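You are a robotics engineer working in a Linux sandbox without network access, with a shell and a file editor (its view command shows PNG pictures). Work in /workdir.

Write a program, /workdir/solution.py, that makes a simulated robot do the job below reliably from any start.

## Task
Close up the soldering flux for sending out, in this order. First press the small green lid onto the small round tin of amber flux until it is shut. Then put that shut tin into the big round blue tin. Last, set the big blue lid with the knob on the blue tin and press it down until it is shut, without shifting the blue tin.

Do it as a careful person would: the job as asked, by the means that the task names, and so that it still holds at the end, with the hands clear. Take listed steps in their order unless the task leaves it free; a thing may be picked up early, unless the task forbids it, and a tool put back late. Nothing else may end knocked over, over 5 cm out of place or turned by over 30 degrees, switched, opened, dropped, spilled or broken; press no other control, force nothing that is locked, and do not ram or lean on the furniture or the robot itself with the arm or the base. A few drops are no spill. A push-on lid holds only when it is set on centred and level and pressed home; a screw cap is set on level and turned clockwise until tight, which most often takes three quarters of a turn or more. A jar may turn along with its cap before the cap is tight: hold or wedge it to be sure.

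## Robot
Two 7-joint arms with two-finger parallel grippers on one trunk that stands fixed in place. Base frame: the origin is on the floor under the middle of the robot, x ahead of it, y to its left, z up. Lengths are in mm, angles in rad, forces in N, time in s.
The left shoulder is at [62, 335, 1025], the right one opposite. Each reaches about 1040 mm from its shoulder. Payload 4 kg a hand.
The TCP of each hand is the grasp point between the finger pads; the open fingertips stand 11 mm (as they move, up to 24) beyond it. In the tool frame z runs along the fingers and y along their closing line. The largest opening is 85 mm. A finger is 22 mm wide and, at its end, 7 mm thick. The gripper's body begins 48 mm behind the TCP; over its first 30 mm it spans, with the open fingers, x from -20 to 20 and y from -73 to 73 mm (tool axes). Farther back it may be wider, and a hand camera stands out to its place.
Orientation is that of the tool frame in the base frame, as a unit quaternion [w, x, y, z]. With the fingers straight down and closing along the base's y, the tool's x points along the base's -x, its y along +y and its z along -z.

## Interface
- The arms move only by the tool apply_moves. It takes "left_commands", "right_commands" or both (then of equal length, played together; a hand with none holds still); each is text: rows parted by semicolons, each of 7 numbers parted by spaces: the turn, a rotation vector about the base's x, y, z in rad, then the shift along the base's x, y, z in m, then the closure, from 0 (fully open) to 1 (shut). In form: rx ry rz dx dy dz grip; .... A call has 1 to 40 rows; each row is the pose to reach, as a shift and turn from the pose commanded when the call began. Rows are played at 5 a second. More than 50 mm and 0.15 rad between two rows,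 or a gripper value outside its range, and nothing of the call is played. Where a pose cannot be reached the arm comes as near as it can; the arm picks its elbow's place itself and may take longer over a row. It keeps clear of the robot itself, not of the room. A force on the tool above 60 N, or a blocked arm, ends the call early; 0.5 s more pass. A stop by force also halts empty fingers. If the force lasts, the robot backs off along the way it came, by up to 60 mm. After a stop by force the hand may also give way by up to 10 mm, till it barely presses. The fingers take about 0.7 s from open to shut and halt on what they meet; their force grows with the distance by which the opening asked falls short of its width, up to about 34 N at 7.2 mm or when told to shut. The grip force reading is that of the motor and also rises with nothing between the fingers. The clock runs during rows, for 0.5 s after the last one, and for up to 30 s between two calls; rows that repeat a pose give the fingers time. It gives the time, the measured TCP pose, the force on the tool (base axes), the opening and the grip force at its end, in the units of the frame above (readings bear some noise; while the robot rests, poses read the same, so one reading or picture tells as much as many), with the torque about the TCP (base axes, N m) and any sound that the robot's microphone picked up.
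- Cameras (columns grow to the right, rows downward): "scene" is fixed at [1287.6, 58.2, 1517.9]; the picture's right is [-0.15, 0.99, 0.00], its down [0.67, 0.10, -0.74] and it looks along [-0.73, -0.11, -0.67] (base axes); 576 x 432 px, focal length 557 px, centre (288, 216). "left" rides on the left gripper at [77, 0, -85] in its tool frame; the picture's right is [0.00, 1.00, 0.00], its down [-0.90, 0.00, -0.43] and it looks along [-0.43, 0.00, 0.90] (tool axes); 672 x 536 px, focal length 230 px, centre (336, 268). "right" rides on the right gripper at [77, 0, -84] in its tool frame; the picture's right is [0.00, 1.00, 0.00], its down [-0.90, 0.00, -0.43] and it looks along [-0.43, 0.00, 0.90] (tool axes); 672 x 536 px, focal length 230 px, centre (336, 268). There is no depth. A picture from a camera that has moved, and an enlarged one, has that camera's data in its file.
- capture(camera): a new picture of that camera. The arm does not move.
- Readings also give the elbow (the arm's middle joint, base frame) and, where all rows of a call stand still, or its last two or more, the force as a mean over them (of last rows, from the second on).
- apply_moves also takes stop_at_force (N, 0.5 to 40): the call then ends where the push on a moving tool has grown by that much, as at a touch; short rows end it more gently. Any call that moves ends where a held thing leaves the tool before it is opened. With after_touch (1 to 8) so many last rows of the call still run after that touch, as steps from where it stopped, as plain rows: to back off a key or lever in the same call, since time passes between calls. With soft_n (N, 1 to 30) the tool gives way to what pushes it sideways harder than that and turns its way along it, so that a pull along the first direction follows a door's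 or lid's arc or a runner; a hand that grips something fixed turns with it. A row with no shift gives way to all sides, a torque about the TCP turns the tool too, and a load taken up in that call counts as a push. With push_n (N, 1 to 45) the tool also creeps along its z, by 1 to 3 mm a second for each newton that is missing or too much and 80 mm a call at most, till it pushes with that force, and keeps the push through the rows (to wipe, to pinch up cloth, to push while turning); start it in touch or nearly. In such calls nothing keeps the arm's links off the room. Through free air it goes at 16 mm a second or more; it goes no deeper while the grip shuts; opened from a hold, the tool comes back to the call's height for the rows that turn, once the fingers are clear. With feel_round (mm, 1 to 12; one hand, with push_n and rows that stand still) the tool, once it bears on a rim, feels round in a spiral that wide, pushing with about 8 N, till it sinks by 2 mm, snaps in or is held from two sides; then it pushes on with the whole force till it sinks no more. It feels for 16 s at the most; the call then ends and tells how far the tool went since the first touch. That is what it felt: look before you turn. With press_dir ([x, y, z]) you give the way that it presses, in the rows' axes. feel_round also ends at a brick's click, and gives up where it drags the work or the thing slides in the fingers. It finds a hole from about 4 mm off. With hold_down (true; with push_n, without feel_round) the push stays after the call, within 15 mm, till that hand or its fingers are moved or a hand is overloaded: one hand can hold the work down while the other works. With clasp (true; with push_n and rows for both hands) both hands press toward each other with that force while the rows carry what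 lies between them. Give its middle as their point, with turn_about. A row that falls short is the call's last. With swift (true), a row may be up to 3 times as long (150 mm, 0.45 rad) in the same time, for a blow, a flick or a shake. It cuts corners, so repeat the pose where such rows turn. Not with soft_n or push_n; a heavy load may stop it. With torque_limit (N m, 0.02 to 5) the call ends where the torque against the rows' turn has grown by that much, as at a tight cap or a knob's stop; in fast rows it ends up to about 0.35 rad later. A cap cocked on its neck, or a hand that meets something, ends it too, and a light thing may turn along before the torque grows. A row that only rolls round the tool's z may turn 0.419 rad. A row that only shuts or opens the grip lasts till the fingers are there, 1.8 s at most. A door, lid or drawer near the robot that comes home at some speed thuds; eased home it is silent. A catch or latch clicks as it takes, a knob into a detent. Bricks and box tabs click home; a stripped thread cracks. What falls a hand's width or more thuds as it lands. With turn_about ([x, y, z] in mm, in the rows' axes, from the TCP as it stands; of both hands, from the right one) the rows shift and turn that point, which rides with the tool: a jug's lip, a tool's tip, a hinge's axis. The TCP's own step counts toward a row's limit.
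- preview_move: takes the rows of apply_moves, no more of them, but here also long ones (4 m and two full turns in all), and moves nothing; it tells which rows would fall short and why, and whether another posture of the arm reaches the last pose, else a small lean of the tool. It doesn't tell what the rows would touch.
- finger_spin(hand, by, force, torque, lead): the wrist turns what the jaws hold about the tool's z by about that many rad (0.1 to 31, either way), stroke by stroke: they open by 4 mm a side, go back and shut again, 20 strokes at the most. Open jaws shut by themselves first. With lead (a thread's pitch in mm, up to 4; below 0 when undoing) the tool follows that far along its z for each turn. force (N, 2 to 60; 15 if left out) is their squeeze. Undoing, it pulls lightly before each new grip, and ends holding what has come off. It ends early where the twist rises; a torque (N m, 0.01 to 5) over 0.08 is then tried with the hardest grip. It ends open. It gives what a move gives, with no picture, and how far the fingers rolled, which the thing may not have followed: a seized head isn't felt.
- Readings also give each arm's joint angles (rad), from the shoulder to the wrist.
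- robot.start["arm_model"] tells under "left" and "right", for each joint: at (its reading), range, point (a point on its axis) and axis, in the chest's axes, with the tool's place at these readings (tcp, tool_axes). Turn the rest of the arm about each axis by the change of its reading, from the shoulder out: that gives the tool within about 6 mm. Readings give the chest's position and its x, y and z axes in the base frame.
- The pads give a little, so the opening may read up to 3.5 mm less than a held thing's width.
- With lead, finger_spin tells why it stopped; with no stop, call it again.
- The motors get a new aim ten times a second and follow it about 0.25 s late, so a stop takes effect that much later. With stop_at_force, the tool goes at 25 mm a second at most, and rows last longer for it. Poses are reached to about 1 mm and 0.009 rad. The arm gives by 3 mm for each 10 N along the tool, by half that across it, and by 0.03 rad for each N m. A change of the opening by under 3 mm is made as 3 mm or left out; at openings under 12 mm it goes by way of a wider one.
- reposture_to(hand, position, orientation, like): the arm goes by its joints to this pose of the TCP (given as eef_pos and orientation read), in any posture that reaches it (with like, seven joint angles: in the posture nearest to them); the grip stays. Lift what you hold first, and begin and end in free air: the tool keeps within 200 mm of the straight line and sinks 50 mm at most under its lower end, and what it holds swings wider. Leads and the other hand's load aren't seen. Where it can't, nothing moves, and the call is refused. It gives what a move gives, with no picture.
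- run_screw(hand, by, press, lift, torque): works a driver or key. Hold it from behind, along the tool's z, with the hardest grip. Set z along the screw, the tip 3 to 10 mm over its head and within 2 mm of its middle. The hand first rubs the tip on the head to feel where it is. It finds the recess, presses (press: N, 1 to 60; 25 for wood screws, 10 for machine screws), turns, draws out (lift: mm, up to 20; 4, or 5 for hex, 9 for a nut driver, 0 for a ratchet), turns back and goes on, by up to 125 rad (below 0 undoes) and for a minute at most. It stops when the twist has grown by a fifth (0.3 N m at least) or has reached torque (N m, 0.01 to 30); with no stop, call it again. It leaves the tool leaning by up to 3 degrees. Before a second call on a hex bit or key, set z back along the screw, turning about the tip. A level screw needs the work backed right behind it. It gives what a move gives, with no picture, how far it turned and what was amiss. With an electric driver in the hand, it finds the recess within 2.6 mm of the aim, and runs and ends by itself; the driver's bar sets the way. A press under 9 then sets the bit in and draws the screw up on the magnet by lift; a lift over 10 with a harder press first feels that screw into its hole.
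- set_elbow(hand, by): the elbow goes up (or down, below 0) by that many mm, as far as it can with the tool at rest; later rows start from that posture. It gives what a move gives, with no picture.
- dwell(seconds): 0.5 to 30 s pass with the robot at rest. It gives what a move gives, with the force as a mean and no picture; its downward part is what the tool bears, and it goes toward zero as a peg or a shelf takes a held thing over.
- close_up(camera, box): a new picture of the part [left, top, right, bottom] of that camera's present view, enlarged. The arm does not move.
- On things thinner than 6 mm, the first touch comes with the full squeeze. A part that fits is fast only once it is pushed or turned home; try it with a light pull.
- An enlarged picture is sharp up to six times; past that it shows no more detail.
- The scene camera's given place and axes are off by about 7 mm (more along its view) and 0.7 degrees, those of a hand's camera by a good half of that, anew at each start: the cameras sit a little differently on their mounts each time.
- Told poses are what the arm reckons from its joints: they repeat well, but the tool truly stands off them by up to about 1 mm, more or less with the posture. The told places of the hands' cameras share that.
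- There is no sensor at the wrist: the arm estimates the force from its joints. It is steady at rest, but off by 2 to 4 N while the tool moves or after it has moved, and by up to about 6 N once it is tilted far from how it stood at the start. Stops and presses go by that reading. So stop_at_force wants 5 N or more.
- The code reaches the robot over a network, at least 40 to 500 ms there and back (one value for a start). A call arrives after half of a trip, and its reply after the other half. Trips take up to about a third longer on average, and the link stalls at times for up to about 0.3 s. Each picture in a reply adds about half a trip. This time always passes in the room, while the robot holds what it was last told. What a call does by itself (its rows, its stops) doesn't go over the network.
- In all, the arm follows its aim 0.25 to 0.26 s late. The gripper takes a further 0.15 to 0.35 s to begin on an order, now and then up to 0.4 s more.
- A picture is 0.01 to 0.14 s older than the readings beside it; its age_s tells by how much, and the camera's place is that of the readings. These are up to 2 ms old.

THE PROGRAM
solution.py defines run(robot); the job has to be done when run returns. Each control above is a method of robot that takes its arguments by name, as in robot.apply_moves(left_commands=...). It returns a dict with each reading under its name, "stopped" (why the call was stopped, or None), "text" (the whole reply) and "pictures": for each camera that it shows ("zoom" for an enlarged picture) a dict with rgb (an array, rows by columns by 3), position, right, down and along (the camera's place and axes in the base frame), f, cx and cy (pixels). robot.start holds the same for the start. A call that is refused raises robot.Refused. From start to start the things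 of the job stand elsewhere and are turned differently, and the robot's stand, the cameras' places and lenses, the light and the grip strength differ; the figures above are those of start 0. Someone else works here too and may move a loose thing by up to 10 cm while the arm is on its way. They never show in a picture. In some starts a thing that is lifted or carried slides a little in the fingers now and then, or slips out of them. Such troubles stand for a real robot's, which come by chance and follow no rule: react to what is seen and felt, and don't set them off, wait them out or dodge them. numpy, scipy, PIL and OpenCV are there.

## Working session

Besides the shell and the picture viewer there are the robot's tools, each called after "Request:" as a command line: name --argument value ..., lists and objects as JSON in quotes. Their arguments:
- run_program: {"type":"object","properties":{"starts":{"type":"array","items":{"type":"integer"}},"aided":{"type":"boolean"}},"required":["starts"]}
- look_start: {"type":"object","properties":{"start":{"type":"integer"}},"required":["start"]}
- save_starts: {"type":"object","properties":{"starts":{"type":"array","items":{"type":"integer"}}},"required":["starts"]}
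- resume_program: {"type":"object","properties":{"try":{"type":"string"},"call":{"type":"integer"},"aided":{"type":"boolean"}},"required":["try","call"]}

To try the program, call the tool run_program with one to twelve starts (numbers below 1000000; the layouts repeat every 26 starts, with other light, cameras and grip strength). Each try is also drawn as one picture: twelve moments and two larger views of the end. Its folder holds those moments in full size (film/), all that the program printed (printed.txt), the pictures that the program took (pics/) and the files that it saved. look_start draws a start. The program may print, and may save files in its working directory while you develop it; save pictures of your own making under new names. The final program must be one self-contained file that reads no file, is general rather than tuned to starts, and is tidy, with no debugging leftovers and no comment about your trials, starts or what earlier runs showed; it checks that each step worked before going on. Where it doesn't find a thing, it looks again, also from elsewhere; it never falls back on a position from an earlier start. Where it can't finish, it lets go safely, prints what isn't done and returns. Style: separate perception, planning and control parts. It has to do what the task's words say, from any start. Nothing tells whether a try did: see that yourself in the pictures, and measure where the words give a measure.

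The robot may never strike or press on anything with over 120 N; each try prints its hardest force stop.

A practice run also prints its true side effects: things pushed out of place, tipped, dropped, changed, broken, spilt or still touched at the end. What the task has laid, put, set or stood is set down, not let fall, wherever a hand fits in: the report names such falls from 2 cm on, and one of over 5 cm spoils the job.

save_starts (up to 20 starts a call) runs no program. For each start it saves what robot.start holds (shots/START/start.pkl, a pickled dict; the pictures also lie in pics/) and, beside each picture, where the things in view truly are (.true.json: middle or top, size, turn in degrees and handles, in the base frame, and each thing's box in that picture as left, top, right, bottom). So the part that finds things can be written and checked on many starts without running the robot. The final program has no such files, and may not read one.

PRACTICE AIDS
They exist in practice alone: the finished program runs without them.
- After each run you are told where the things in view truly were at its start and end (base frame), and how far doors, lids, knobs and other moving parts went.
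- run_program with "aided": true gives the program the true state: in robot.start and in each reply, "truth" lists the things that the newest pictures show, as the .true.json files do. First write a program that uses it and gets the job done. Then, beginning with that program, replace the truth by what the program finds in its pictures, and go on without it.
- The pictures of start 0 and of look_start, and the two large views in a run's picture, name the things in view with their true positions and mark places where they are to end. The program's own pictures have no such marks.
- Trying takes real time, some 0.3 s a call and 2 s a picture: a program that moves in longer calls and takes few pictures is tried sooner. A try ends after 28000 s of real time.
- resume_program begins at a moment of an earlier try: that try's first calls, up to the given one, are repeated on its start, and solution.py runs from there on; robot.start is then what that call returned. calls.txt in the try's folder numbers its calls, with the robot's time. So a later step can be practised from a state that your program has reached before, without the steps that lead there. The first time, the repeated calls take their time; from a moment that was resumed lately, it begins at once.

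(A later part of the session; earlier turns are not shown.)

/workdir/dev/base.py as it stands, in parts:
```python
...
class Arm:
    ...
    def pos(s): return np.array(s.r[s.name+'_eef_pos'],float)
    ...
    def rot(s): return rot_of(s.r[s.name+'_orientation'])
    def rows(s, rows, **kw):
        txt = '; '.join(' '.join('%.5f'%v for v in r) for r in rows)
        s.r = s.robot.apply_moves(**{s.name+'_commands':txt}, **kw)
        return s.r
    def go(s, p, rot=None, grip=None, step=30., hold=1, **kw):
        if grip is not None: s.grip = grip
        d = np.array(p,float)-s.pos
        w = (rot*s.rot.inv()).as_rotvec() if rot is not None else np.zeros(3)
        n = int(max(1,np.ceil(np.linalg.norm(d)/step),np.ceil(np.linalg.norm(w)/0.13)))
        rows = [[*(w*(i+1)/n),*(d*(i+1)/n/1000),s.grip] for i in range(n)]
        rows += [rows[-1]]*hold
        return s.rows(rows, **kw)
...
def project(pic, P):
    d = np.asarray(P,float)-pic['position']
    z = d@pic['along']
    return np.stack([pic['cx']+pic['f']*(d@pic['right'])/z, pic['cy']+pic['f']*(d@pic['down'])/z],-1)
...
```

```bash
cd /workdir; ls -R runs/002_start0; head -c 3500 runs/002_start0/printed.txt; cat runs/002_start0/calls.txt | cut -c1-200
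```

```text
runs/002_start0:
calls.txt
film
film.png
pics
printed.txt
solution.py

runs/002_start0/film:
00_0s.png
01_0s.png
02_7s.png
03_7s.png
04_7s.png
05_7s.png
06_12s.png
07_12s.png
08_12s.png
09_12s.png
10_15s.png
11_15s.png

runs/002_start0/pics:
000_left.json
000_left.png
000_right.json
000_right.png
000_scene.json
000_scene.png
001_zoom.json
001_zoom.png
002_zoom.json
002_zoom.png
003_zoom.json
003_zoom.png
004_zoom.json
004_zoom.png
005_zoom.json
005_zoom.png
009_right.json
009_right.png
010_zoom.json
010_zoom.png
012_right.json
012_right.png
013_zoom.json
013_zoom.png
017_right.json
017_right.png
[{'name': 'flux tin', 'centre': [690.0, -241.0, 769.0], 'size': [54.0, 54.0, 18.0], 'yaw': 52.0, 'tilt': 0, 'foot_top_z': [760.0, 778.0]}, {'name': 'spares tin', 'centre': [711.0, -64.0, 802.0], 'size': [196.0, 196.0, 85.0], 'yaw': 17.0, 'tilt': 0, 'foot_top_z': [760.0, 845.0]}, {'name': 'lid', 'centre': [740.0, 250.0, 777.0], 'size': [202.0, 202.0, 34.0], 'yaw': -90.0, 'tilt': 0, 'foot_top_z': [760.0, 794.0], 'handles': [[740.0, 250.0, 789.0]]}]
green [ 817.37197076 -291.54950056  768.        ]
6.00 times; it has an f, cx and cy of its own
{'position': array([1287.6,   58.2, 1517.9]), 'right': array([-0.1518,  0.9884,  0.    ]), 'down': array([ 0.6655,  0.1022, -0.7394]), 'along': array([-0.7308, -0.1122, -0.6733]), 'f': 3339.3, 'cx': 1320.0, 'cy': -558.0, 'age_s': 0.046, 'rgb': (432, 576, 3)}
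6.00 times; it has an f, cx and cy of its own
{'position': array([1287.6,   58.2, 1517.9]), 'right': array([-0.1518,  0.9884,  0.    ]), 'down': array([ 0.6655,  0.1022, -0.7394]), 'along': array([-0.7308, -0.1122, -0.6733]), 'f': 3339.3, 'cx': 996.0, 'cy': -210.0, 'age_s': 0.083, 'rgb': (432, 576, 3)}
2.70 times; it has an f, cx and cy of its own
{'position': array([1287.6,   58.2, 1517.9]), 'right': array([-0.1518,  0.9884,  0.    ]), 'down': array([ 0.6655,  0.1022, -0.7394]), 'along': array([-0.7308, -0.1122, -0.6733]), 'f': 1502.7, 'cx': 343.4, 'cy': 0.0, 'age_s': 0.043, 'rgb': (432, 576, 3)}
2.70 times; it has an f, cx and cy of its own
{'position': array([1287.6,   58.2, 1517.9]), 'right': array([-0.1518,  0.9884,  0.    ]), 'down': array([ 0.6655,  0.1022, -0.7394]), 'along': array([-0.7308, -0.1122, -0.6733]), 'f': 1502.7, 'cx': -177.7, 'cy': -129.6, 'age_s': 0.06, 'rgb': (432, 576, 3)}
6.00 times; it has an f, cx and cy of its own
{'position': array([1287.6,   58.2, 1517.9]), 'right': array([-0.1518,  0.9884,  0.    ]), 'down': array([ 0.6655,  0.1022, -0.7394]), 'along': array([-0.7308, -0.1122, -0.6733]), 'f': 3339.3, 'cx': -756.0, 'cy': -534.0, 'age_s': 0.077, 'rgb': (432, 576, 3)}
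time_s: 4.7
left_eef_pos: [450.3, 93.4, 1109.4]
left_orientation: [0.0, 0.0, 1.0, 0.0]
left_contact_force: [0.0, -0.1, 0.0]
left_moment: [0.09, 0.18, -0.08]
left_gripper_width: 85.3
left_grasp_force: 0.0
left_joint angles: [0.297, 0.374, -0.389, 1.222, 0.138, 1.571, 2.48]
left_elbow: [205.9, 292.1, 1417.9]
right_eef_pos: [739.8, -280.0, 949.8]
right_orientation: [-0.001, 0.001, 1.0, 0.0]
right_contact_force: [-0.6, 0.5, -1.3]
right_moment: [-0.18, 0.03, 0.07]
right_gripper_width: 85.3
right_grasp_force: 0.1
right_joint angles: [-0.063, 1.166, -1.009, 0.375, 0.913, 1.759, 2.883]
right_elbow: [443.2, -363.1, 1194.9]
right joints allow a turn about the tool's z of: [5.934, -0.175]
chest position: [-0.1, -0.1, 1024.7]
chest axes: [[1.0, 0.0, 0.0], [0.0, 1.0, 0.0], [0.0, 0.0, 1.0]]
dict_keys(['stopped', 'text', 'time_s', 'left_eef_pos', 'left_orientation', 'left_contact_force', 'left_moment', 'left_gripper_width', 'left_grasp_force', 'left_joint angles', 'left_elbow', 'right_eef_pos', 'right_orientation', 'right_contact_force', 'right_moment', 'right_gripper_width', 'right_grasp_force', 'right_joint angles', 'right_elbow', "right joints allow a turn about the tool's z of", 'chest position', 'chest axes', 'truth', 'pictures']) dict_keys([])
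time_s: 6.7
left_eef_pos: [450.3, 93.4, 1109.4]
left_orientation: [0.0, 0.0, 1.0, 0.0]
left_contact_force: [0.1, -0.8, -0.3]
left_moment: [0.05, 0.32, -0.04]
left_gripper_width: 85.3
left_grasp_force: 0.0
left_joint angles: [1 0.2 s close_up
2 0.5 s close_up
3 0.9 s close_up
4 1.2 s close_up
5 1.6 s close_up
6 4.7 s apply_moves
7 6.7 s apply_moves
8 7.0 s capture
9 7.3 s close_up
10 9.7 s apply_moves
11 10.0 s capture
12 10.3 s close_up
13 12.4 s apply_moves
14 14.4 s apply_moves
15 14.7 s capture
```

View /workdir/runs/002_start0/film.png

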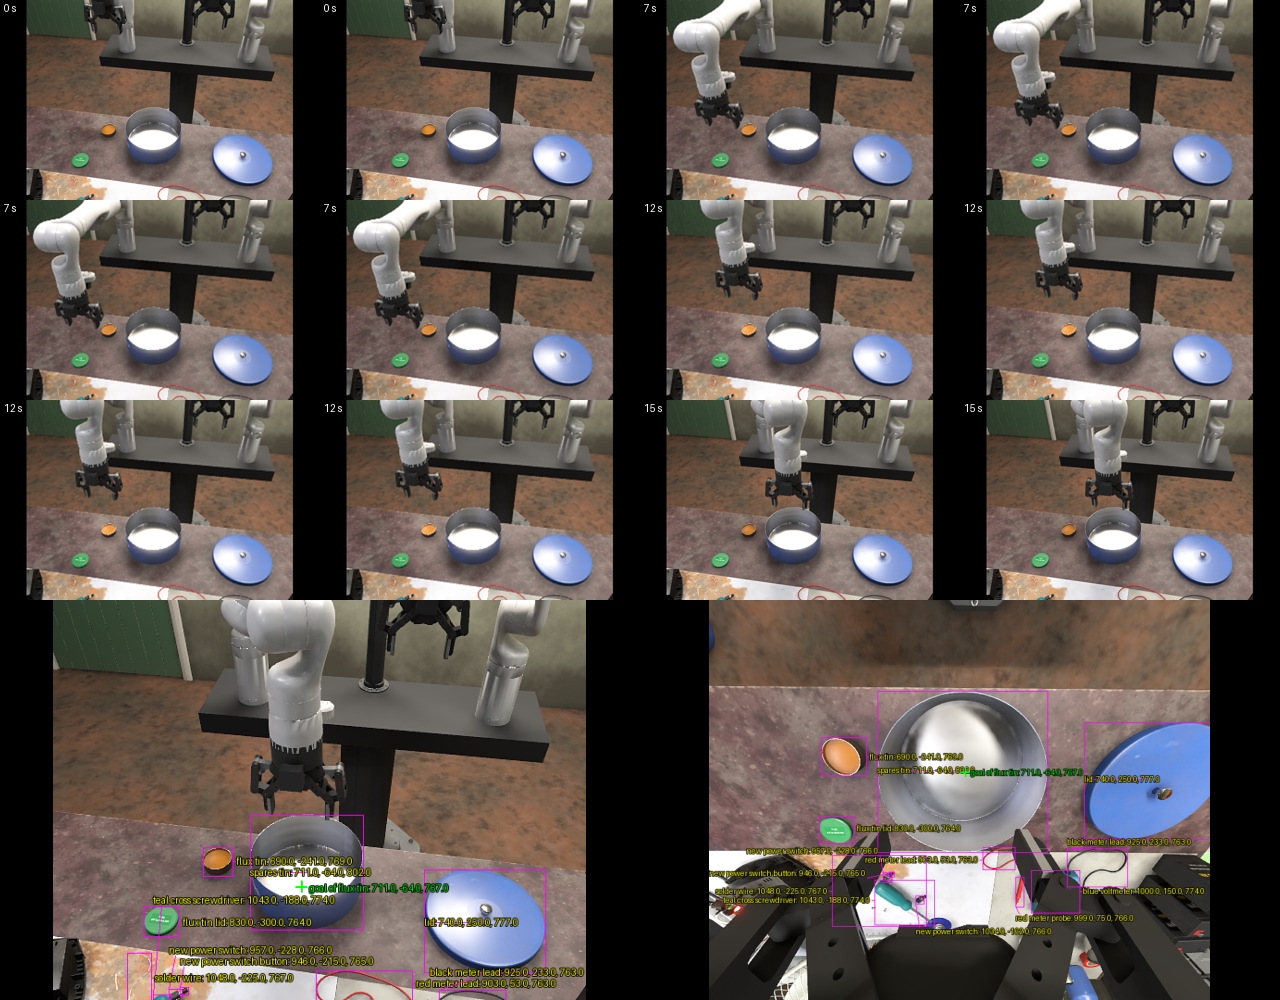

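```bash
cd /workdir; cat > dev/mont.py <<'EOF'
import sys
from PIL import Image, ImageDraw
out,cols,w=sys.argv[1],int(sys.argv[2]),int(sys.argv[3]); fs=sys.argv[4:]
h=int(w*0.8); rows=(len(fs)+cols-1)//cols
W=Image.new('RGB',(w*cols,h*rows))
for i,f in enumerate(fs):
    im=Image.open(f).convert('RGB'); s=min(w/im.width,h/im.height); im=im.resize((int(im.width*s),int(im.height*s)),Image.LANCZOS)
    ImageDraw.Draw(im).text((3,3),'/'.join(f.split('/')[-3:]),fill=(255,255,0))
    W.paste(im,((i%cols)*w,(i//cols)*h))
W.save(out)
EOF
python3 dev/mont.py m.png 3 600 runs/002_start0/pics/00[1-9]*.png runs/002_start0/pics/01[023]*.png
```

```text
(no output)
```

View /workdir/m.png

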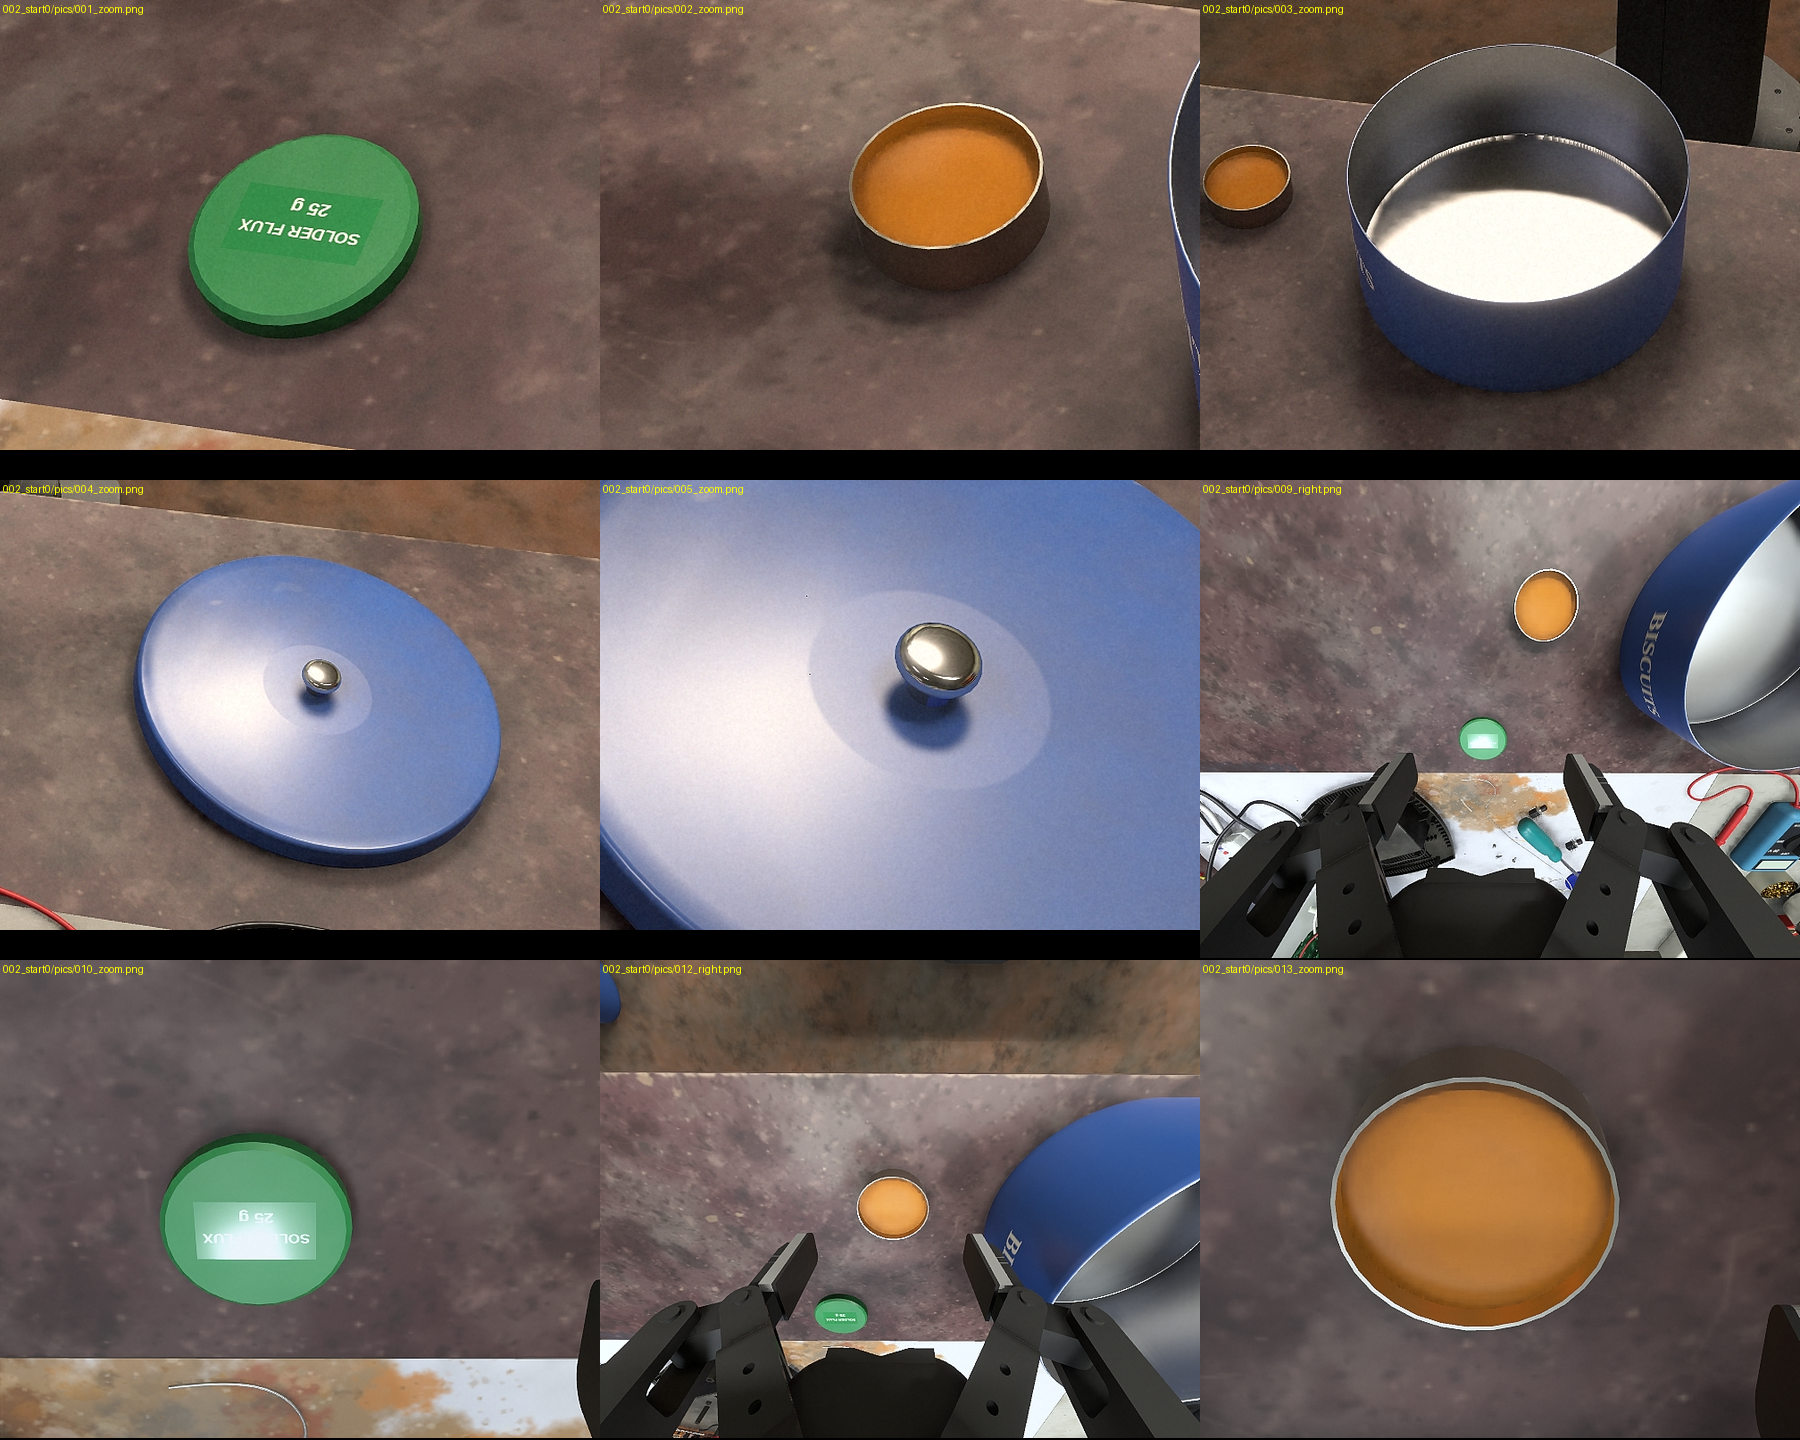

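```bash
cd /workdir; cat >> dev/base.py <<'EOF'
def pose(head, lean):
    p,t=np.radians(head),np.radians(lean)
    h=np.array([np.cos(p),np.sin(p),0]); up=np.array([0,0,1.])
    z=np.sin(t)*h-np.cos(t)*up; x=np.cos(t)*h+np.sin(t)*up
    return Rot.from_matrix(np.stack([x,np.cross(z,x),z],1))
def brief(r,n):
    ex=[l for l in r['text'].split('\n') if not any(l.startswith(k) for k in ('left_','right_','chest','time_s','left joints allow','right joints allow'))]
    return f"t={r['time_s']} p={r[n+'_eef_pos']} q={r[n+'_orientation']} F={r[n+'_contact_force']} M={r[n+'_moment']} w={r[n+'_gripper_width']} gf={r[n+'_grasp_force']} j={np.round(r[n+'_joint angles'],2).tolist()} stop={r['stopped']} {ex}"
def tip(w): return 11+np.sqrt(57.5**2-(37-(85-w)/2)**2)-44
def truth(r): return {t['name']:t for t in r['truth']}
EOF
cat dev/base.py > solution.py; cat >> solution.py <<'EOF'
def run(robot):
    out=[]
    R=Arm(robot,'right'); L=Arm(robot,'left')
    def shot(A,tag,zoom=None,k=4):
        r=robot.capture(camera=A.name); p=r['pictures'][A.name]
        out.append((tag,A.name,A.pos,A.rot.as_matrix(),p))
        for P in zoom or []:
            u,v=project(p,P)
            u=np.clip(u,336/k,672-336/k); v=np.clip(v,268/k,536-268/k)
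            z=robot.close_up(camera=A.name,box=[int(u-336/k),int(v-268/k),int(u+336/k),int(v+268/k)])
            out.append((tag+'z',A.name,A.pos,A.rot.as_matrix(),z['pictures']['zoom']))
        return r
    print(brief(R.go([600,-300,1000],pose(90,10)),'right'))
    print(brief(R.go([700,-280,930],pose(5,25)),'right'))
    r=shot(R,'over',[[690,-241,778],[830,-300,768]]); print(truth(r).get('flux tin lid'))
    base=R.rot
    for a in (-60,60):
        print(brief(R.go(R.pos,base*Rot.from_rotvec([0,0,np.radians(a)])),'right'))
        shot(R,'roll%d'%a,[[690,-241,778],[830,-300,768]])
    print(brief(R.go([815,-300,830],pose(2,25)),'right'))
    r=shot(R,'glid',[[830,-300,768]],3); print(truth(r).get('flux tin lid'))
    print(brief(R.go([675,-241,860],pose(30,25)),'right'))
    r=shot(R,'ftin',[[690,-241,778]],3)
    print(brief(R.go([675,-241,950],pose(30,25)),'right'))
    print(brief(R.go([690,-74,920],pose(25,25)),'right'))
    r=shot(R,'btin',[[711,-64,845]],1.5)
    print(brief(R.go([550,-400,1000],pose(0,25)),'right'))
    print(brief(L.go([600,250,1000],pose(90,10)),'left'))
    print(brief(L.go([720,250,880],pose(-5,25)),'left'))
    r=shot(L,'blid',[[740,250,790]],4)
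    print(brief(L.go([720,250,950],pose(-5,25)),'left'))
    print(brief(L.go([695,-55,920],pose(-30,25)),'left'))
    r=shot(L,'btin')
    pickle.dump(out,open('explore.pkl','wb'))
EOF
```

```text
(no output)
```

Request:
run_program --starts '[0]' --aided true

```text
start 0: the program ran to its end; ended at 39 s after 31 calls; force stops 0; side effects: none; picture: runs/003_start0/film.png
truly, at the start (base frame, mm): flux tin middle [690.0, -241.0, 769.0], turned 52.0 degrees; spares tin middle [711.0, -64.0, 802.0], turned 17.0 degrees; lid middle [740.0, 250.0, 777.0], turned -90.0 degrees
truly, at the end (base frame, mm): flux tin middle [690.0, -241.0, 769.0], turned 52.0 degrees; spares tin middle [711.0, -64.0, 802.0], turned 17.0 degrees; lid middle [740.0, 250.0, 777.0], turned -90.0 degrees; torch slider middle [631.0, -705.0, 792.0], slid to 0.0 (shut 0.0, open 7.0); flux tin lid middle [830.0, -300.0, 764.0], turned -90.0 degrees; torch charging plug middle [688.0, -701.0, 797.0], turned -90.0 degrees; yellow torch middle [649.0, -705.0, 775.0], turned -90.0 degrees; soldering iron switch middle [649.0, -785.0, 800.0], turned to -12.0 degrees (shut -12.0, open 12.0)
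truly, parts that move: new power switch button slides from 0 (shut) to 3 (open) mm: -0 at the start, -0 to -0 on the way, -0 at the end; voltmeter dial turns from 0 (shut) to 90 (open) degrees: 0 at the start, 0 to 0 on the way, 0 at the end; torch slider slides from 0 (shut) to 7 (open) mm: 0 at the start, 0 to 0 on the way, 0 at the end; soldering iron switch turns from -12 (shut) to 12 (open) degrees: -12 at the start, -12 to -12 on the way, -12 at the end
 q=[-0.112, 0.867, -0.451, 0.179] F=[-0.2, -0.5, 1.1] M=[-0.11, 0.14, 0.02] w=85.3 gf=0.1 j=[0.04, 0.61, -0.05, 1.48, 0.05, 0.62, -1.07] stop=None []
t=19.8 p=[814.8, -300.8, 829.2] q=[-0.006, 0.977, 0.016, 0.214] F=[-0.5, 0.9, 1.2] M=[-0.27, 0.08, -0.02] w=85.3 gf=0.1 j=[-0.08, 1.0, -0.26, 1.08, 0.34, 0.67, -0.21] stop=None []
{'name': 'flux tin lid', 'centre': [830.0, -300.0, 764.0], 'size': [58.0, 58.0, 8.0], 'yaw': -90.0, 'tilt': 0, 'foot_top_z': [760.0, 768.0]}
t=22.7 p=[674.7, -240.6, 860.9] q=[-0.055, 0.943, 0.252, 0.21] F=[-0.9, -1.6, 0.4] M=[0.08, -0.12, 0.11] w=85.3 gf=0.1 j=[-0.29, 0.77, -0.56, 1.6, 0.41, 0.48, 0.14] stop=None []
t=25.0 p=[675.5, -241.0, 950.5] q=[-0.055, 0.943, 0.252, 0.21] F=[-0.2, -1.2, 0.0] M=[-0.05, 0.02, -0.07] w=85.3 gf=0.0 j=[-0.33, 0.66, -0.64, 1.48, 0.33, 0.71, 0.19] stop=None []
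t=27.3 p=[689.7, -73.5, 918.9] q=[-0.048, 0.952, 0.215, 0.211] F=[-0.4, -0.3, -0.5] M=[-0.11, -0.07, 0.08] w=85.3 gf=0.0 j=[0.13, 0.75, -0.44, 1.34, 0.44, 0.69, -0.24] stop=None []
t=31.6 p=[550.0, -400.0, 1000.8] q=[-0.002, 0.976, -0.001, 0.216] F=[0.4, -0.1, -0.3] M=[-0.08, 0.11, -0.03] w=85.3 gf=0.0 j=[-0.59, 0.26, -0.49, 1.85, 0.09, 0.63, 0.08] stop=None []
t=34.7 p=[543.7, 191.8, 1039.8] q=[-0.039, 0.472, 0.88, 0.043] F=[0.1, 2.2, 0.6] M=[-0.3, 0.26, 0.02] w=85.3 gf=0.0 j=[-0.2, 1.08, -1.78, 1.16, 1.21, 2.05, 3.06] stop=None ['left hand out of reach, approached as far as the arm can: row 9 (row 9: joint 6, 7 at its end (1 is at the shoulder); short by 16.0 mm and 0.105 rad)']
t=35.7 p=[543.7, 191.6, 1038.7] q=[-0.039, 0.472, 0.88, 0.043] F=[0.0, 2.4, 0.2] M=[-0.48, 0.21, 0.15] w=85.3 gf=0.1 j=[-0.2, 1.08, -1.78, 1.16, 1.21, 2.05, 3.06] stop=None ['left hand out of reach, approached as far as the arm can: row 1 (row 1: joint 6, 7 at its end (1 is at the shoulder); short by 13.0 mm and 0.122 rad)']
t=37.4 p=[543.6, 191.6, 1038.7] q=[-0.039, 0.476, 0.878, 0.044] F=[0.3, 2.1, 1.0] M=[-0.46, 0.23, 0.12] w=85.3 gf=0.1 j=[-0.2, 1.08, -1.78, 1.16, 1.21, 2.05, 3.06] stop=None ['left hand out of reach, approached as far as the arm can: row 1 (row 1: joint 6, 7 at its end (1 is at the shoulder); short by 11.0 mm and 0.122 rad)']
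t=38.3 p=[543.7, 190.5, 1037.7] q=[-0.035, 0.48, 0.876, 0.046] F=[0.8, 2.1, 0.9] M=[-0.3, 0.22, 0.21] w=85.3 gf=0.1 j=[-0.2, 1.08, -1.78, 1.17, 1.21, 2.04, 3.06] stop=None ['left hand out of reach, approached as far as the arm can: row 1 (row 1: joint 6, 7 at its end (1 is at the shoulder); short by 14.0 mm and 0.122 rad)']
```

```bash
cd /workdir; ls runs/003_start0 runs/003_start0/pics | grep -v json; head -5 runs/003_start0/printed.txt | cut -c1-300;  python3 dev/mont.py m.png 4 500 $(ls runs/003_start0/pics/*.png | sed -n 4,19p)
```

```text
runs/003_start0:
calls.txt
explore.pkl
film
film.png
pics
printed.txt
solution.py

runs/003_start0/pics:
000_left.png
000_right.png
000_scene.png
004_right.png
005_zoom.png
006_zoom.png
008_right.png
009_zoom.png
010_zoom.png
013_right.png
014_zoom.png
015_zoom.png
017_right.png
018_zoom.png
021_right.png
022_zoom.png
025_right.png
026_zoom.png
032_left.png
033_zoom.png
036_left.png
t=3.5 p=[600.0, -299.7, 1000.0] q=[-0.063, 0.704, 0.704, 0.061] F=[-0.5, 0.1, -0.3] M=[-0.11, -0.1, 0.04] w=85.3 gf=0.1 j=[-0.47, 0.75, -0.89, 1.18, 0.39, 1.4, 1.25] stop=None []
t=6.8 p=[700.0, -280.3, 930.3] q=[-0.008, 0.976, 0.042, 0.214] F=[-0.2, -0.7, 0.5] M=[0.01, 0.13, 0.01] w=85.3 gf=0.1 j=[-0.1, 0.63, -0.3, 1.48, 0.31, 0.63, -0.23] stop=None []
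{'name': 'flux tin lid', 'centre': [830.0, -300.0, 764.0], 'size': [58.0, 58.0, 8.0], 'yaw': -90.0, 'tilt': 0, 'foot_top_z': [760.0, 768.0]}
t=10.7 p=[699.9, -280.2, 929.9] q=[0.097, 0.824, 0.525, 0.192] F=[0.8, -0.5, 0.0] M=[0.06, 0.18, -0.03] w=85.3 gf=0.2 j=[-0.27, 0.69, -0.58, 1.48, 0.6, 0.69, 0.62] stop=None []
t=16.1 p=[700.1, -279.7, 929.8] q=[-0.112, 0.867, -0.451, 0.179] F=[-0.2, -0.5, 1.1] M=[-0.11, 0.14, 0.02] w=85.3 gf=0.1 j=[0.04, 0.61, -0.05, 1.48, 0.05, 0.62, -1.07] stop=None []
```

View /workdir/m.png

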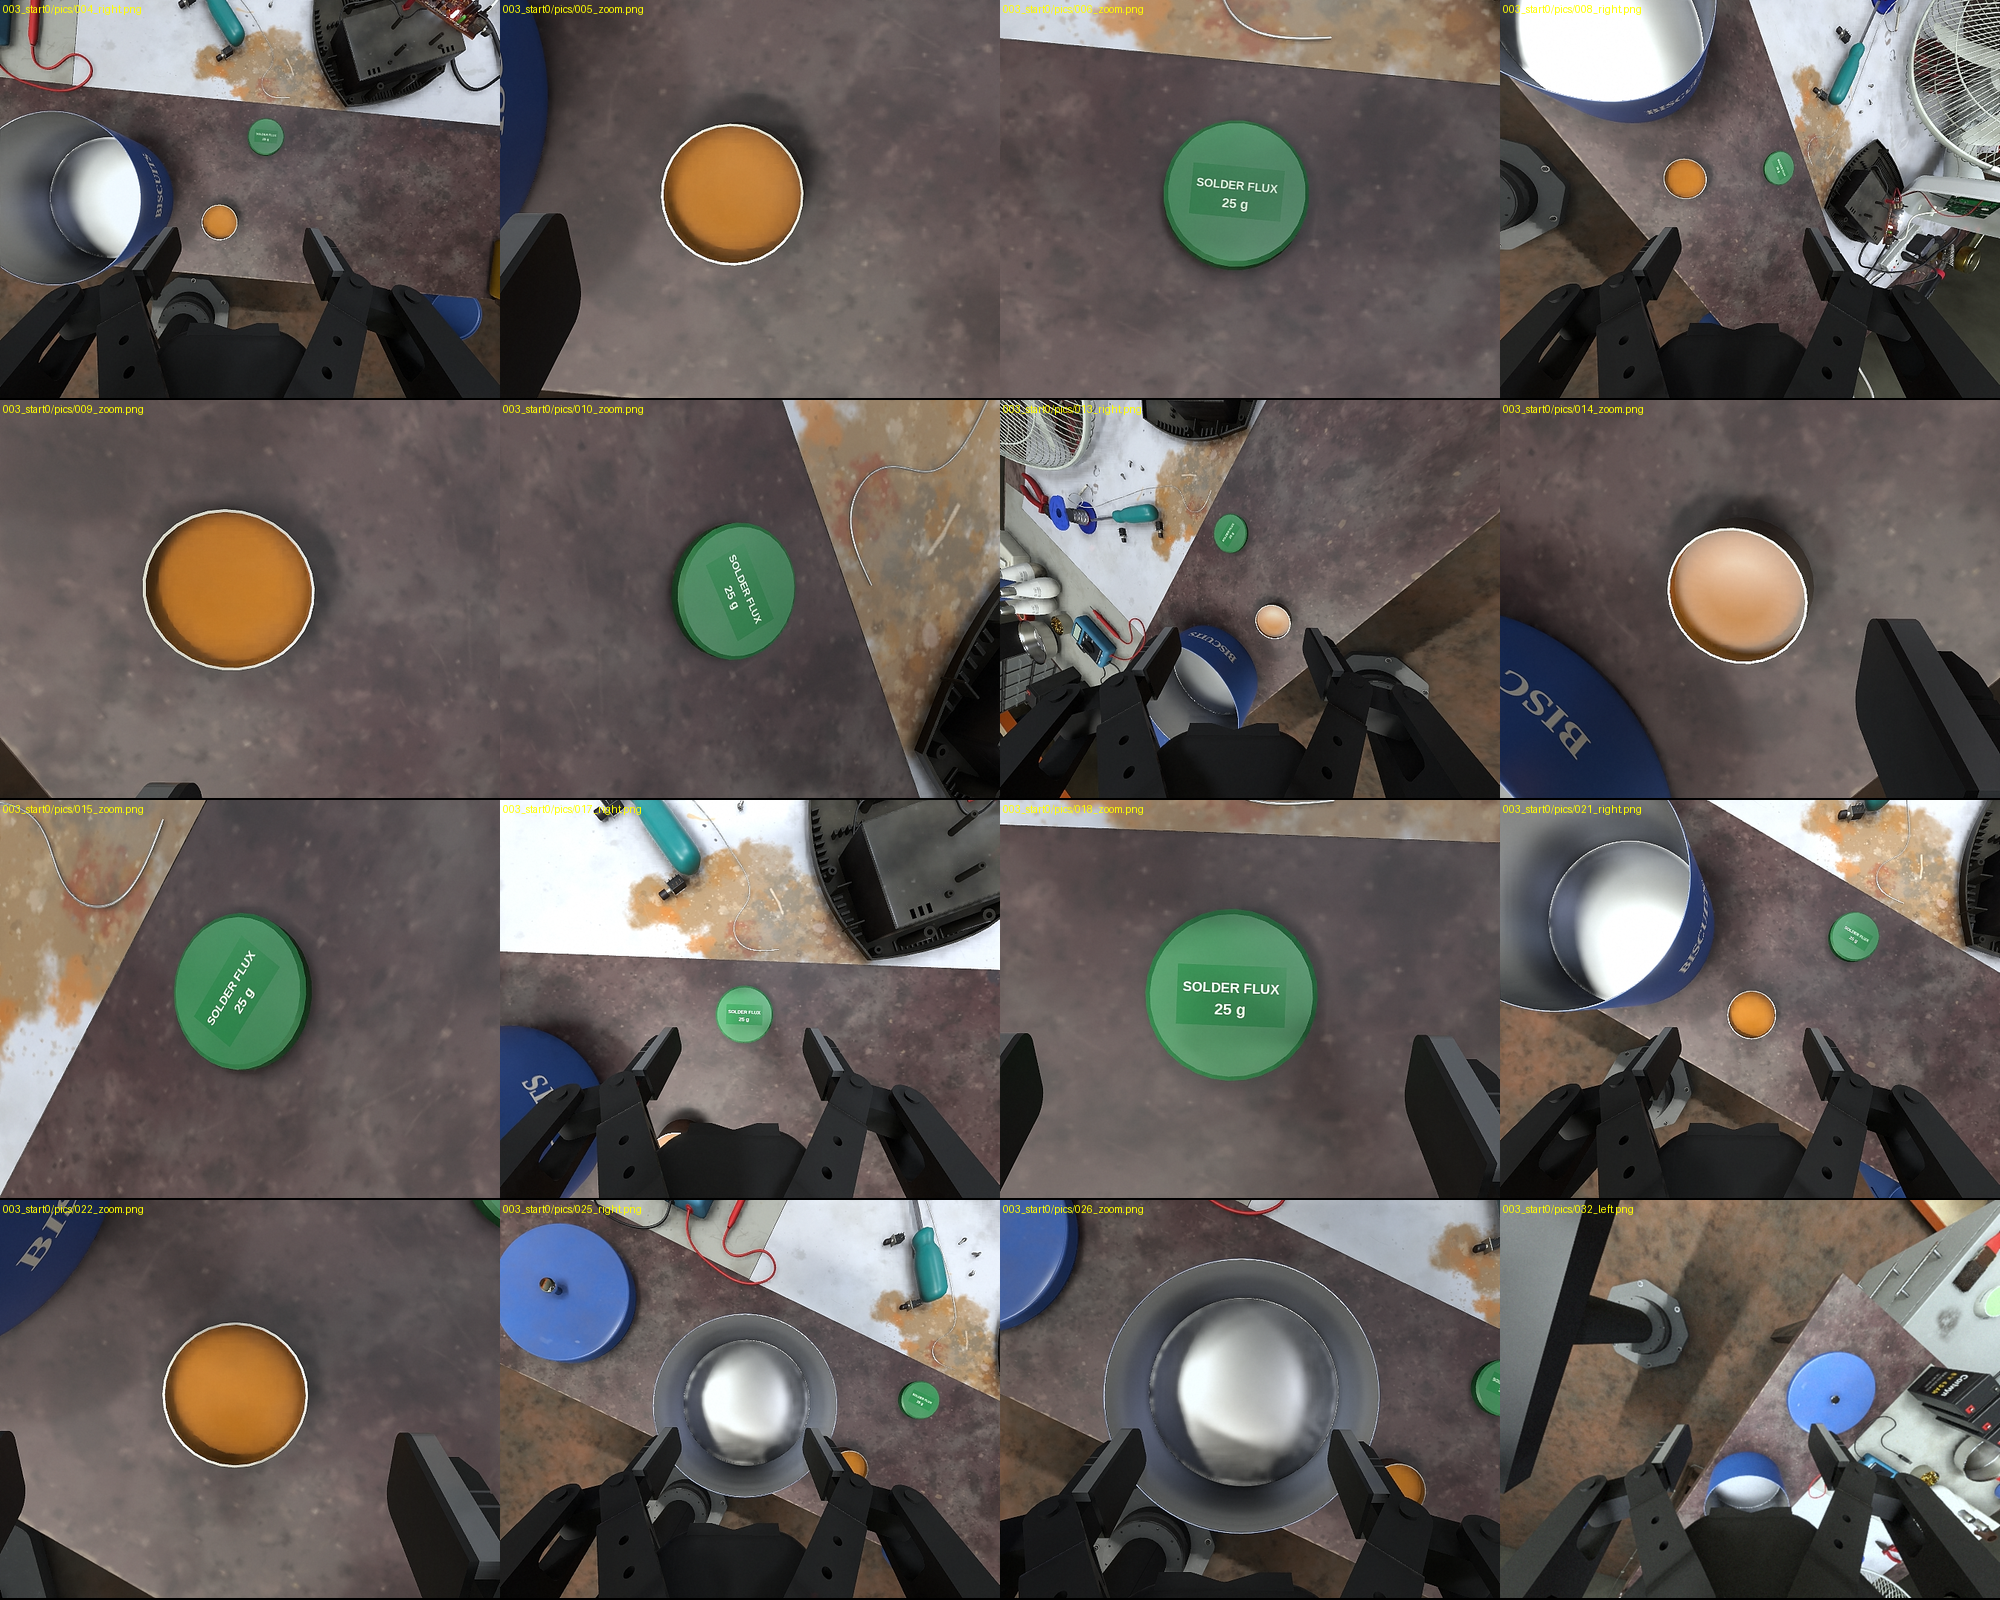

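```bash
cd /workdir; cat dev/base.py > solution.py; cat >> solution.py <<'EOF'
def G(w): return float(np.clip(1-w/85.,0,1))
def run(robot):
    out=[]
    R=Arm(robot,'right'); L=Arm(robot,'left')
    def shot(A,tag,zoom=None,k=4,cam=None):
        cam=cam or A.name
        r=robot.capture(camera=cam); p=r['pictures'][cam]
        out.append((tag,cam,A.pos,A.rot.as_matrix(),p))
        for P in zoom or []:
            u,v=project(p,P); W,H=p['cx'],p['cy']
            u=np.clip(u,W/k,2*W-W/k); v=np.clip(v,H/k,2*H-H/k)
            z=robot.close_up(camera=cam,box=[int(u-W/k),int(v-H/k),int(u+W/k),int(v+H/k)])
            out.append((tag+'z',cam,A.pos,A.rot.as_matrix(),z['pictures']['zoom']))
        t=truth(r); print('   ',tag,[(n,t[n]['centre'],t[n]['tilt'],t[n]['foot_top_z']) for n in t if 'flux' in n])
        return r
    def P(tag,r): print(tag,brief(r,'right'))
    R.go([600,-300,1000],pose(90,10))
    o=pose(5,25); h=np.array([np.cos(np.radians(5)),np.sin(np.radians(5)),0])
    R.go([700,-280,930],o)
    c=np.array([830,-300,0])-1*h
    P('pre',R.go(c+[0,0,830],o,G(68),hold=3))
    P('pre2',R.go(c+[0,0,792],o))
    P('touch',R.go(c+[0,0,770],o,step=2,stop_at_force=6))
    P('dwell',robot.dwell(seconds=0.6))
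    z=R.pos[2]
    P('up',R.go(c+[0,0,783.5],o))
    P('close',R.go(R.pos,None,G(48),hold=4))
    shot(R,'grasp',[[830,-300,768]],2.5)
    P('lift',R.go(c+[0,0,830],o))
    shot(R,'held',[[830,-300,814]],2.5)
    c=np.array([690,-241,0])-1*h
    P('over',R.go(c+[0,0,830],o))
    P('low',R.go(c+[0,0,805],o))
    for z in (802,800,798,796,794,792,790,788):
        P('z%d'%z,R.rows([[0,0,0,0,0,-0.003 if z==802 else -0.002,R.grip]]*3))
        if z in (798,792): shot(R,'set',[[690,-241,780]],6,cam='scene')
    for i in range(4):
        P('more',R.rows([[0,0,0,0,0,-0.002,R.grip]]*3))
    shot(R,'set',[[690,-241,780]],6,cam='scene')
    shot(R,'set',[[690,-241,780]],2.5)
    P('open',R.go(R.pos+[0,0,2],None,G(72),hold=4))
    P('away',R.go(R.pos+[0,0,60],None))
    shot(R,'after',[[690,-241,780]],6,cam='scene')
    shot(R,'after',[[690,-241,780]],3)
    pickle.dump(out,open('explore.pkl','wb'))
EOF
```

```text
(no output)
```

Request:
run_program --starts '[0]' --aided true

```text
start 0: the program ran to its end; ended at 49 s after 41 calls; force stops 0; side effects: none; picture: runs/004_start0/film.png
truly, at the start (base frame, mm): flux tin middle [690.0, -241.0, 769.0], turned 52.0 degrees; spares tin middle [711.0, -64.0, 802.0], turned 17.0 degrees; lid middle [740.0, 250.0, 777.0], turned -90.0 degrees
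truly, at the end (base frame, mm): flux tin middle [692.0, -241.0, 769.0], turned 55.0 degrees; spares tin middle [711.0, -64.0, 802.0], turned 17.0 degrees; lid middle [740.0, 250.0, 777.0], turned -90.0 degrees; flux tin lid middle [692.0, -241.0, 777.0], turned -86.0 degrees; new power switch button middle [946.0, -215.0, 765.0], slid to -0.0 (shut 0.0, open 3.0); new power switch middle [957.0, -228.0, 766.0], turned 130.0 degrees; teal cross screwdriver middle [1043.0, -188.0, 774.0], turned 38.0 degrees; solder wire middle [1048.0, -225.0, 767.0]; red meter lead middle [903.0, 53.0, 763.0]; fan bottom plate middle [1004.0, -464.0, 787.0], turned -68.0 degrees; red meter probe middle [999.0, 75.0, 766.0], turned 180.0 degrees
truly, parts that move: new power switch button slides from 0 (shut) to 3 (open) mm: -0 at the start, -0 to -0 on the way, -0 at the end
stop=None []
z794 t=32.2 p=[690.7, -241.5, 801.0] q=[-0.012, 0.974, 0.042, 0.222] F=[-2.1, -0.5, 10.5] M=[-0.11, 0.13, 0.08] w=58.4 gf=29.5 j=[0.08, 0.8, -0.12, 1.64, 0.38, 0.27, -0.4] stop=None []
z792 t=33.6 p=[691.5, -241.4, 800.1] q=[-0.013, 0.974, 0.042, 0.222] F=[-2.3, -0.9, 11.3] M=[-0.04, 0.11, 0.11] w=58.4 gf=29.5 j=[0.08, 0.8, -0.12, 1.64, 0.38, 0.27, -0.4] stop=None []
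    set [('flux tin', [691.0, -241.0, 769.0], 0, [760.0, 778.0]), ('flux tin lid', [692.0, -241.0, 781.0], 3, [775.0, 787.0])]
z790 t=35.7 p=[691.8, -241.4, 799.0] q=[-0.013, 0.974, 0.042, 0.223] F=[-1.8, -1.0, 12.4] M=[-0.01, 0.1, 0.13] w=58.4 gf=30.1 j=[0.08, 0.8, -0.12, 1.64, 0.38, 0.26, -0.4] stop=None []
z788 t=37.0 p=[692.3, -241.6, 798.2] q=[-0.014, 0.973, 0.042, 0.225] F=[-1.2, -0.8, 13.3] M=[0.03, 0.08, 0.08] w=58.4 gf=30.0 j=[0.08, 0.81, -0.11, 1.64, 0.38, 0.26, -0.4] stop=None []
more t=38.4 p=[692.4, -241.1, 796.4] q=[-0.013, 0.973, 0.042, 0.225] F=[-2.4, -0.4, 15.0] M=[0.04, 0.08, 0.09] w=58.4 gf=29.6 j=[0.08, 0.81, -0.11, 1.64, 0.38, 0.25, -0.4] stop=None []
more t=39.7 p=[692.3, -241.0, 796.3] q=[-0.012, 0.973, 0.042, 0.225] F=[-3.1, -0.4, 16.4] M=[-0.03, 0.08, 0.11] w=58.4 gf=29.7 j=[0.08, 0.81, -0.1, 1.64, 0.38, 0.25, -0.4] stop=None []
more t=41.1 p=[692.4, -241.1, 796.1] q=[-0.012, 0.973, 0.042, 0.226] F=[-4.4, -0.7, 19.2] M=[-0.02, 0.11, 0.1] w=58.4 gf=29.3 j=[0.08, 0.81, -0.1, 1.65, 0.38, 0.25, -0.4] stop=None []
more t=42.4 p=[691.9, -241.1, 789.5] q=[-0.009, 0.974, 0.044, 0.224] F=[-2.8, -0.6, 14.3] M=[-0.16, 0.08, 0.0] w=58.0 gf=28.7 j=[0.1, 0.82, -0.09, 1.65, 0.39, 0.24, -0.41] stop=None []
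    set [('flux tin', [692.0, -241.0, 769.0], 0, [760.0, 778.0]), ('flux tin lid', [692.0, -241.0, 777.0], 1, [773.0, 782.0])]
    set [('flux tin', [692.0, -241.0, 769.0], 0, [760.0, 778.0]), ('flux tin lid', [692.0, -241.0, 777.0], 1, [773.0, 782.0])]
open t=45.6 p=[689.1, -241.3, 781.7] q=[-0.008, 0.975, 0.045, 0.218] F=[-0.7, -0.5, 0.1] M=[0.02, -0.09, -0.04] w=72.0 gf=0.1 j=[0.1, 0.83, -0.09, 1.65, 0.39, 0.24, -0.41] stop=None []
away t=46.9 p=[689.1, -241.5, 841.8] q=[-0.008, 0.975, 0.045, 0.218] F=[-0.3, -0.9, 0.0] M=[-0.1, 0.12, -0.02] w=71.5 gf=0.1 j=[0.05, 0.73, -0.16, 1.61, 0.36, 0.38, -0.36] stop=None []
    after [('flux tin', [692.0, -241.0, 769.0], 0, [760.0, 778.0]), ('flux tin lid', [692.0, -241.0, 777.0], 0, [773.0, 781.0])]
    after [('flux tin', [692.0, -241.0, 769.0], 0, [760.0, 778.0]), ('flux tin lid', [692.0, -241.0, 777.0], 0, [773.0, 781.0])]
```

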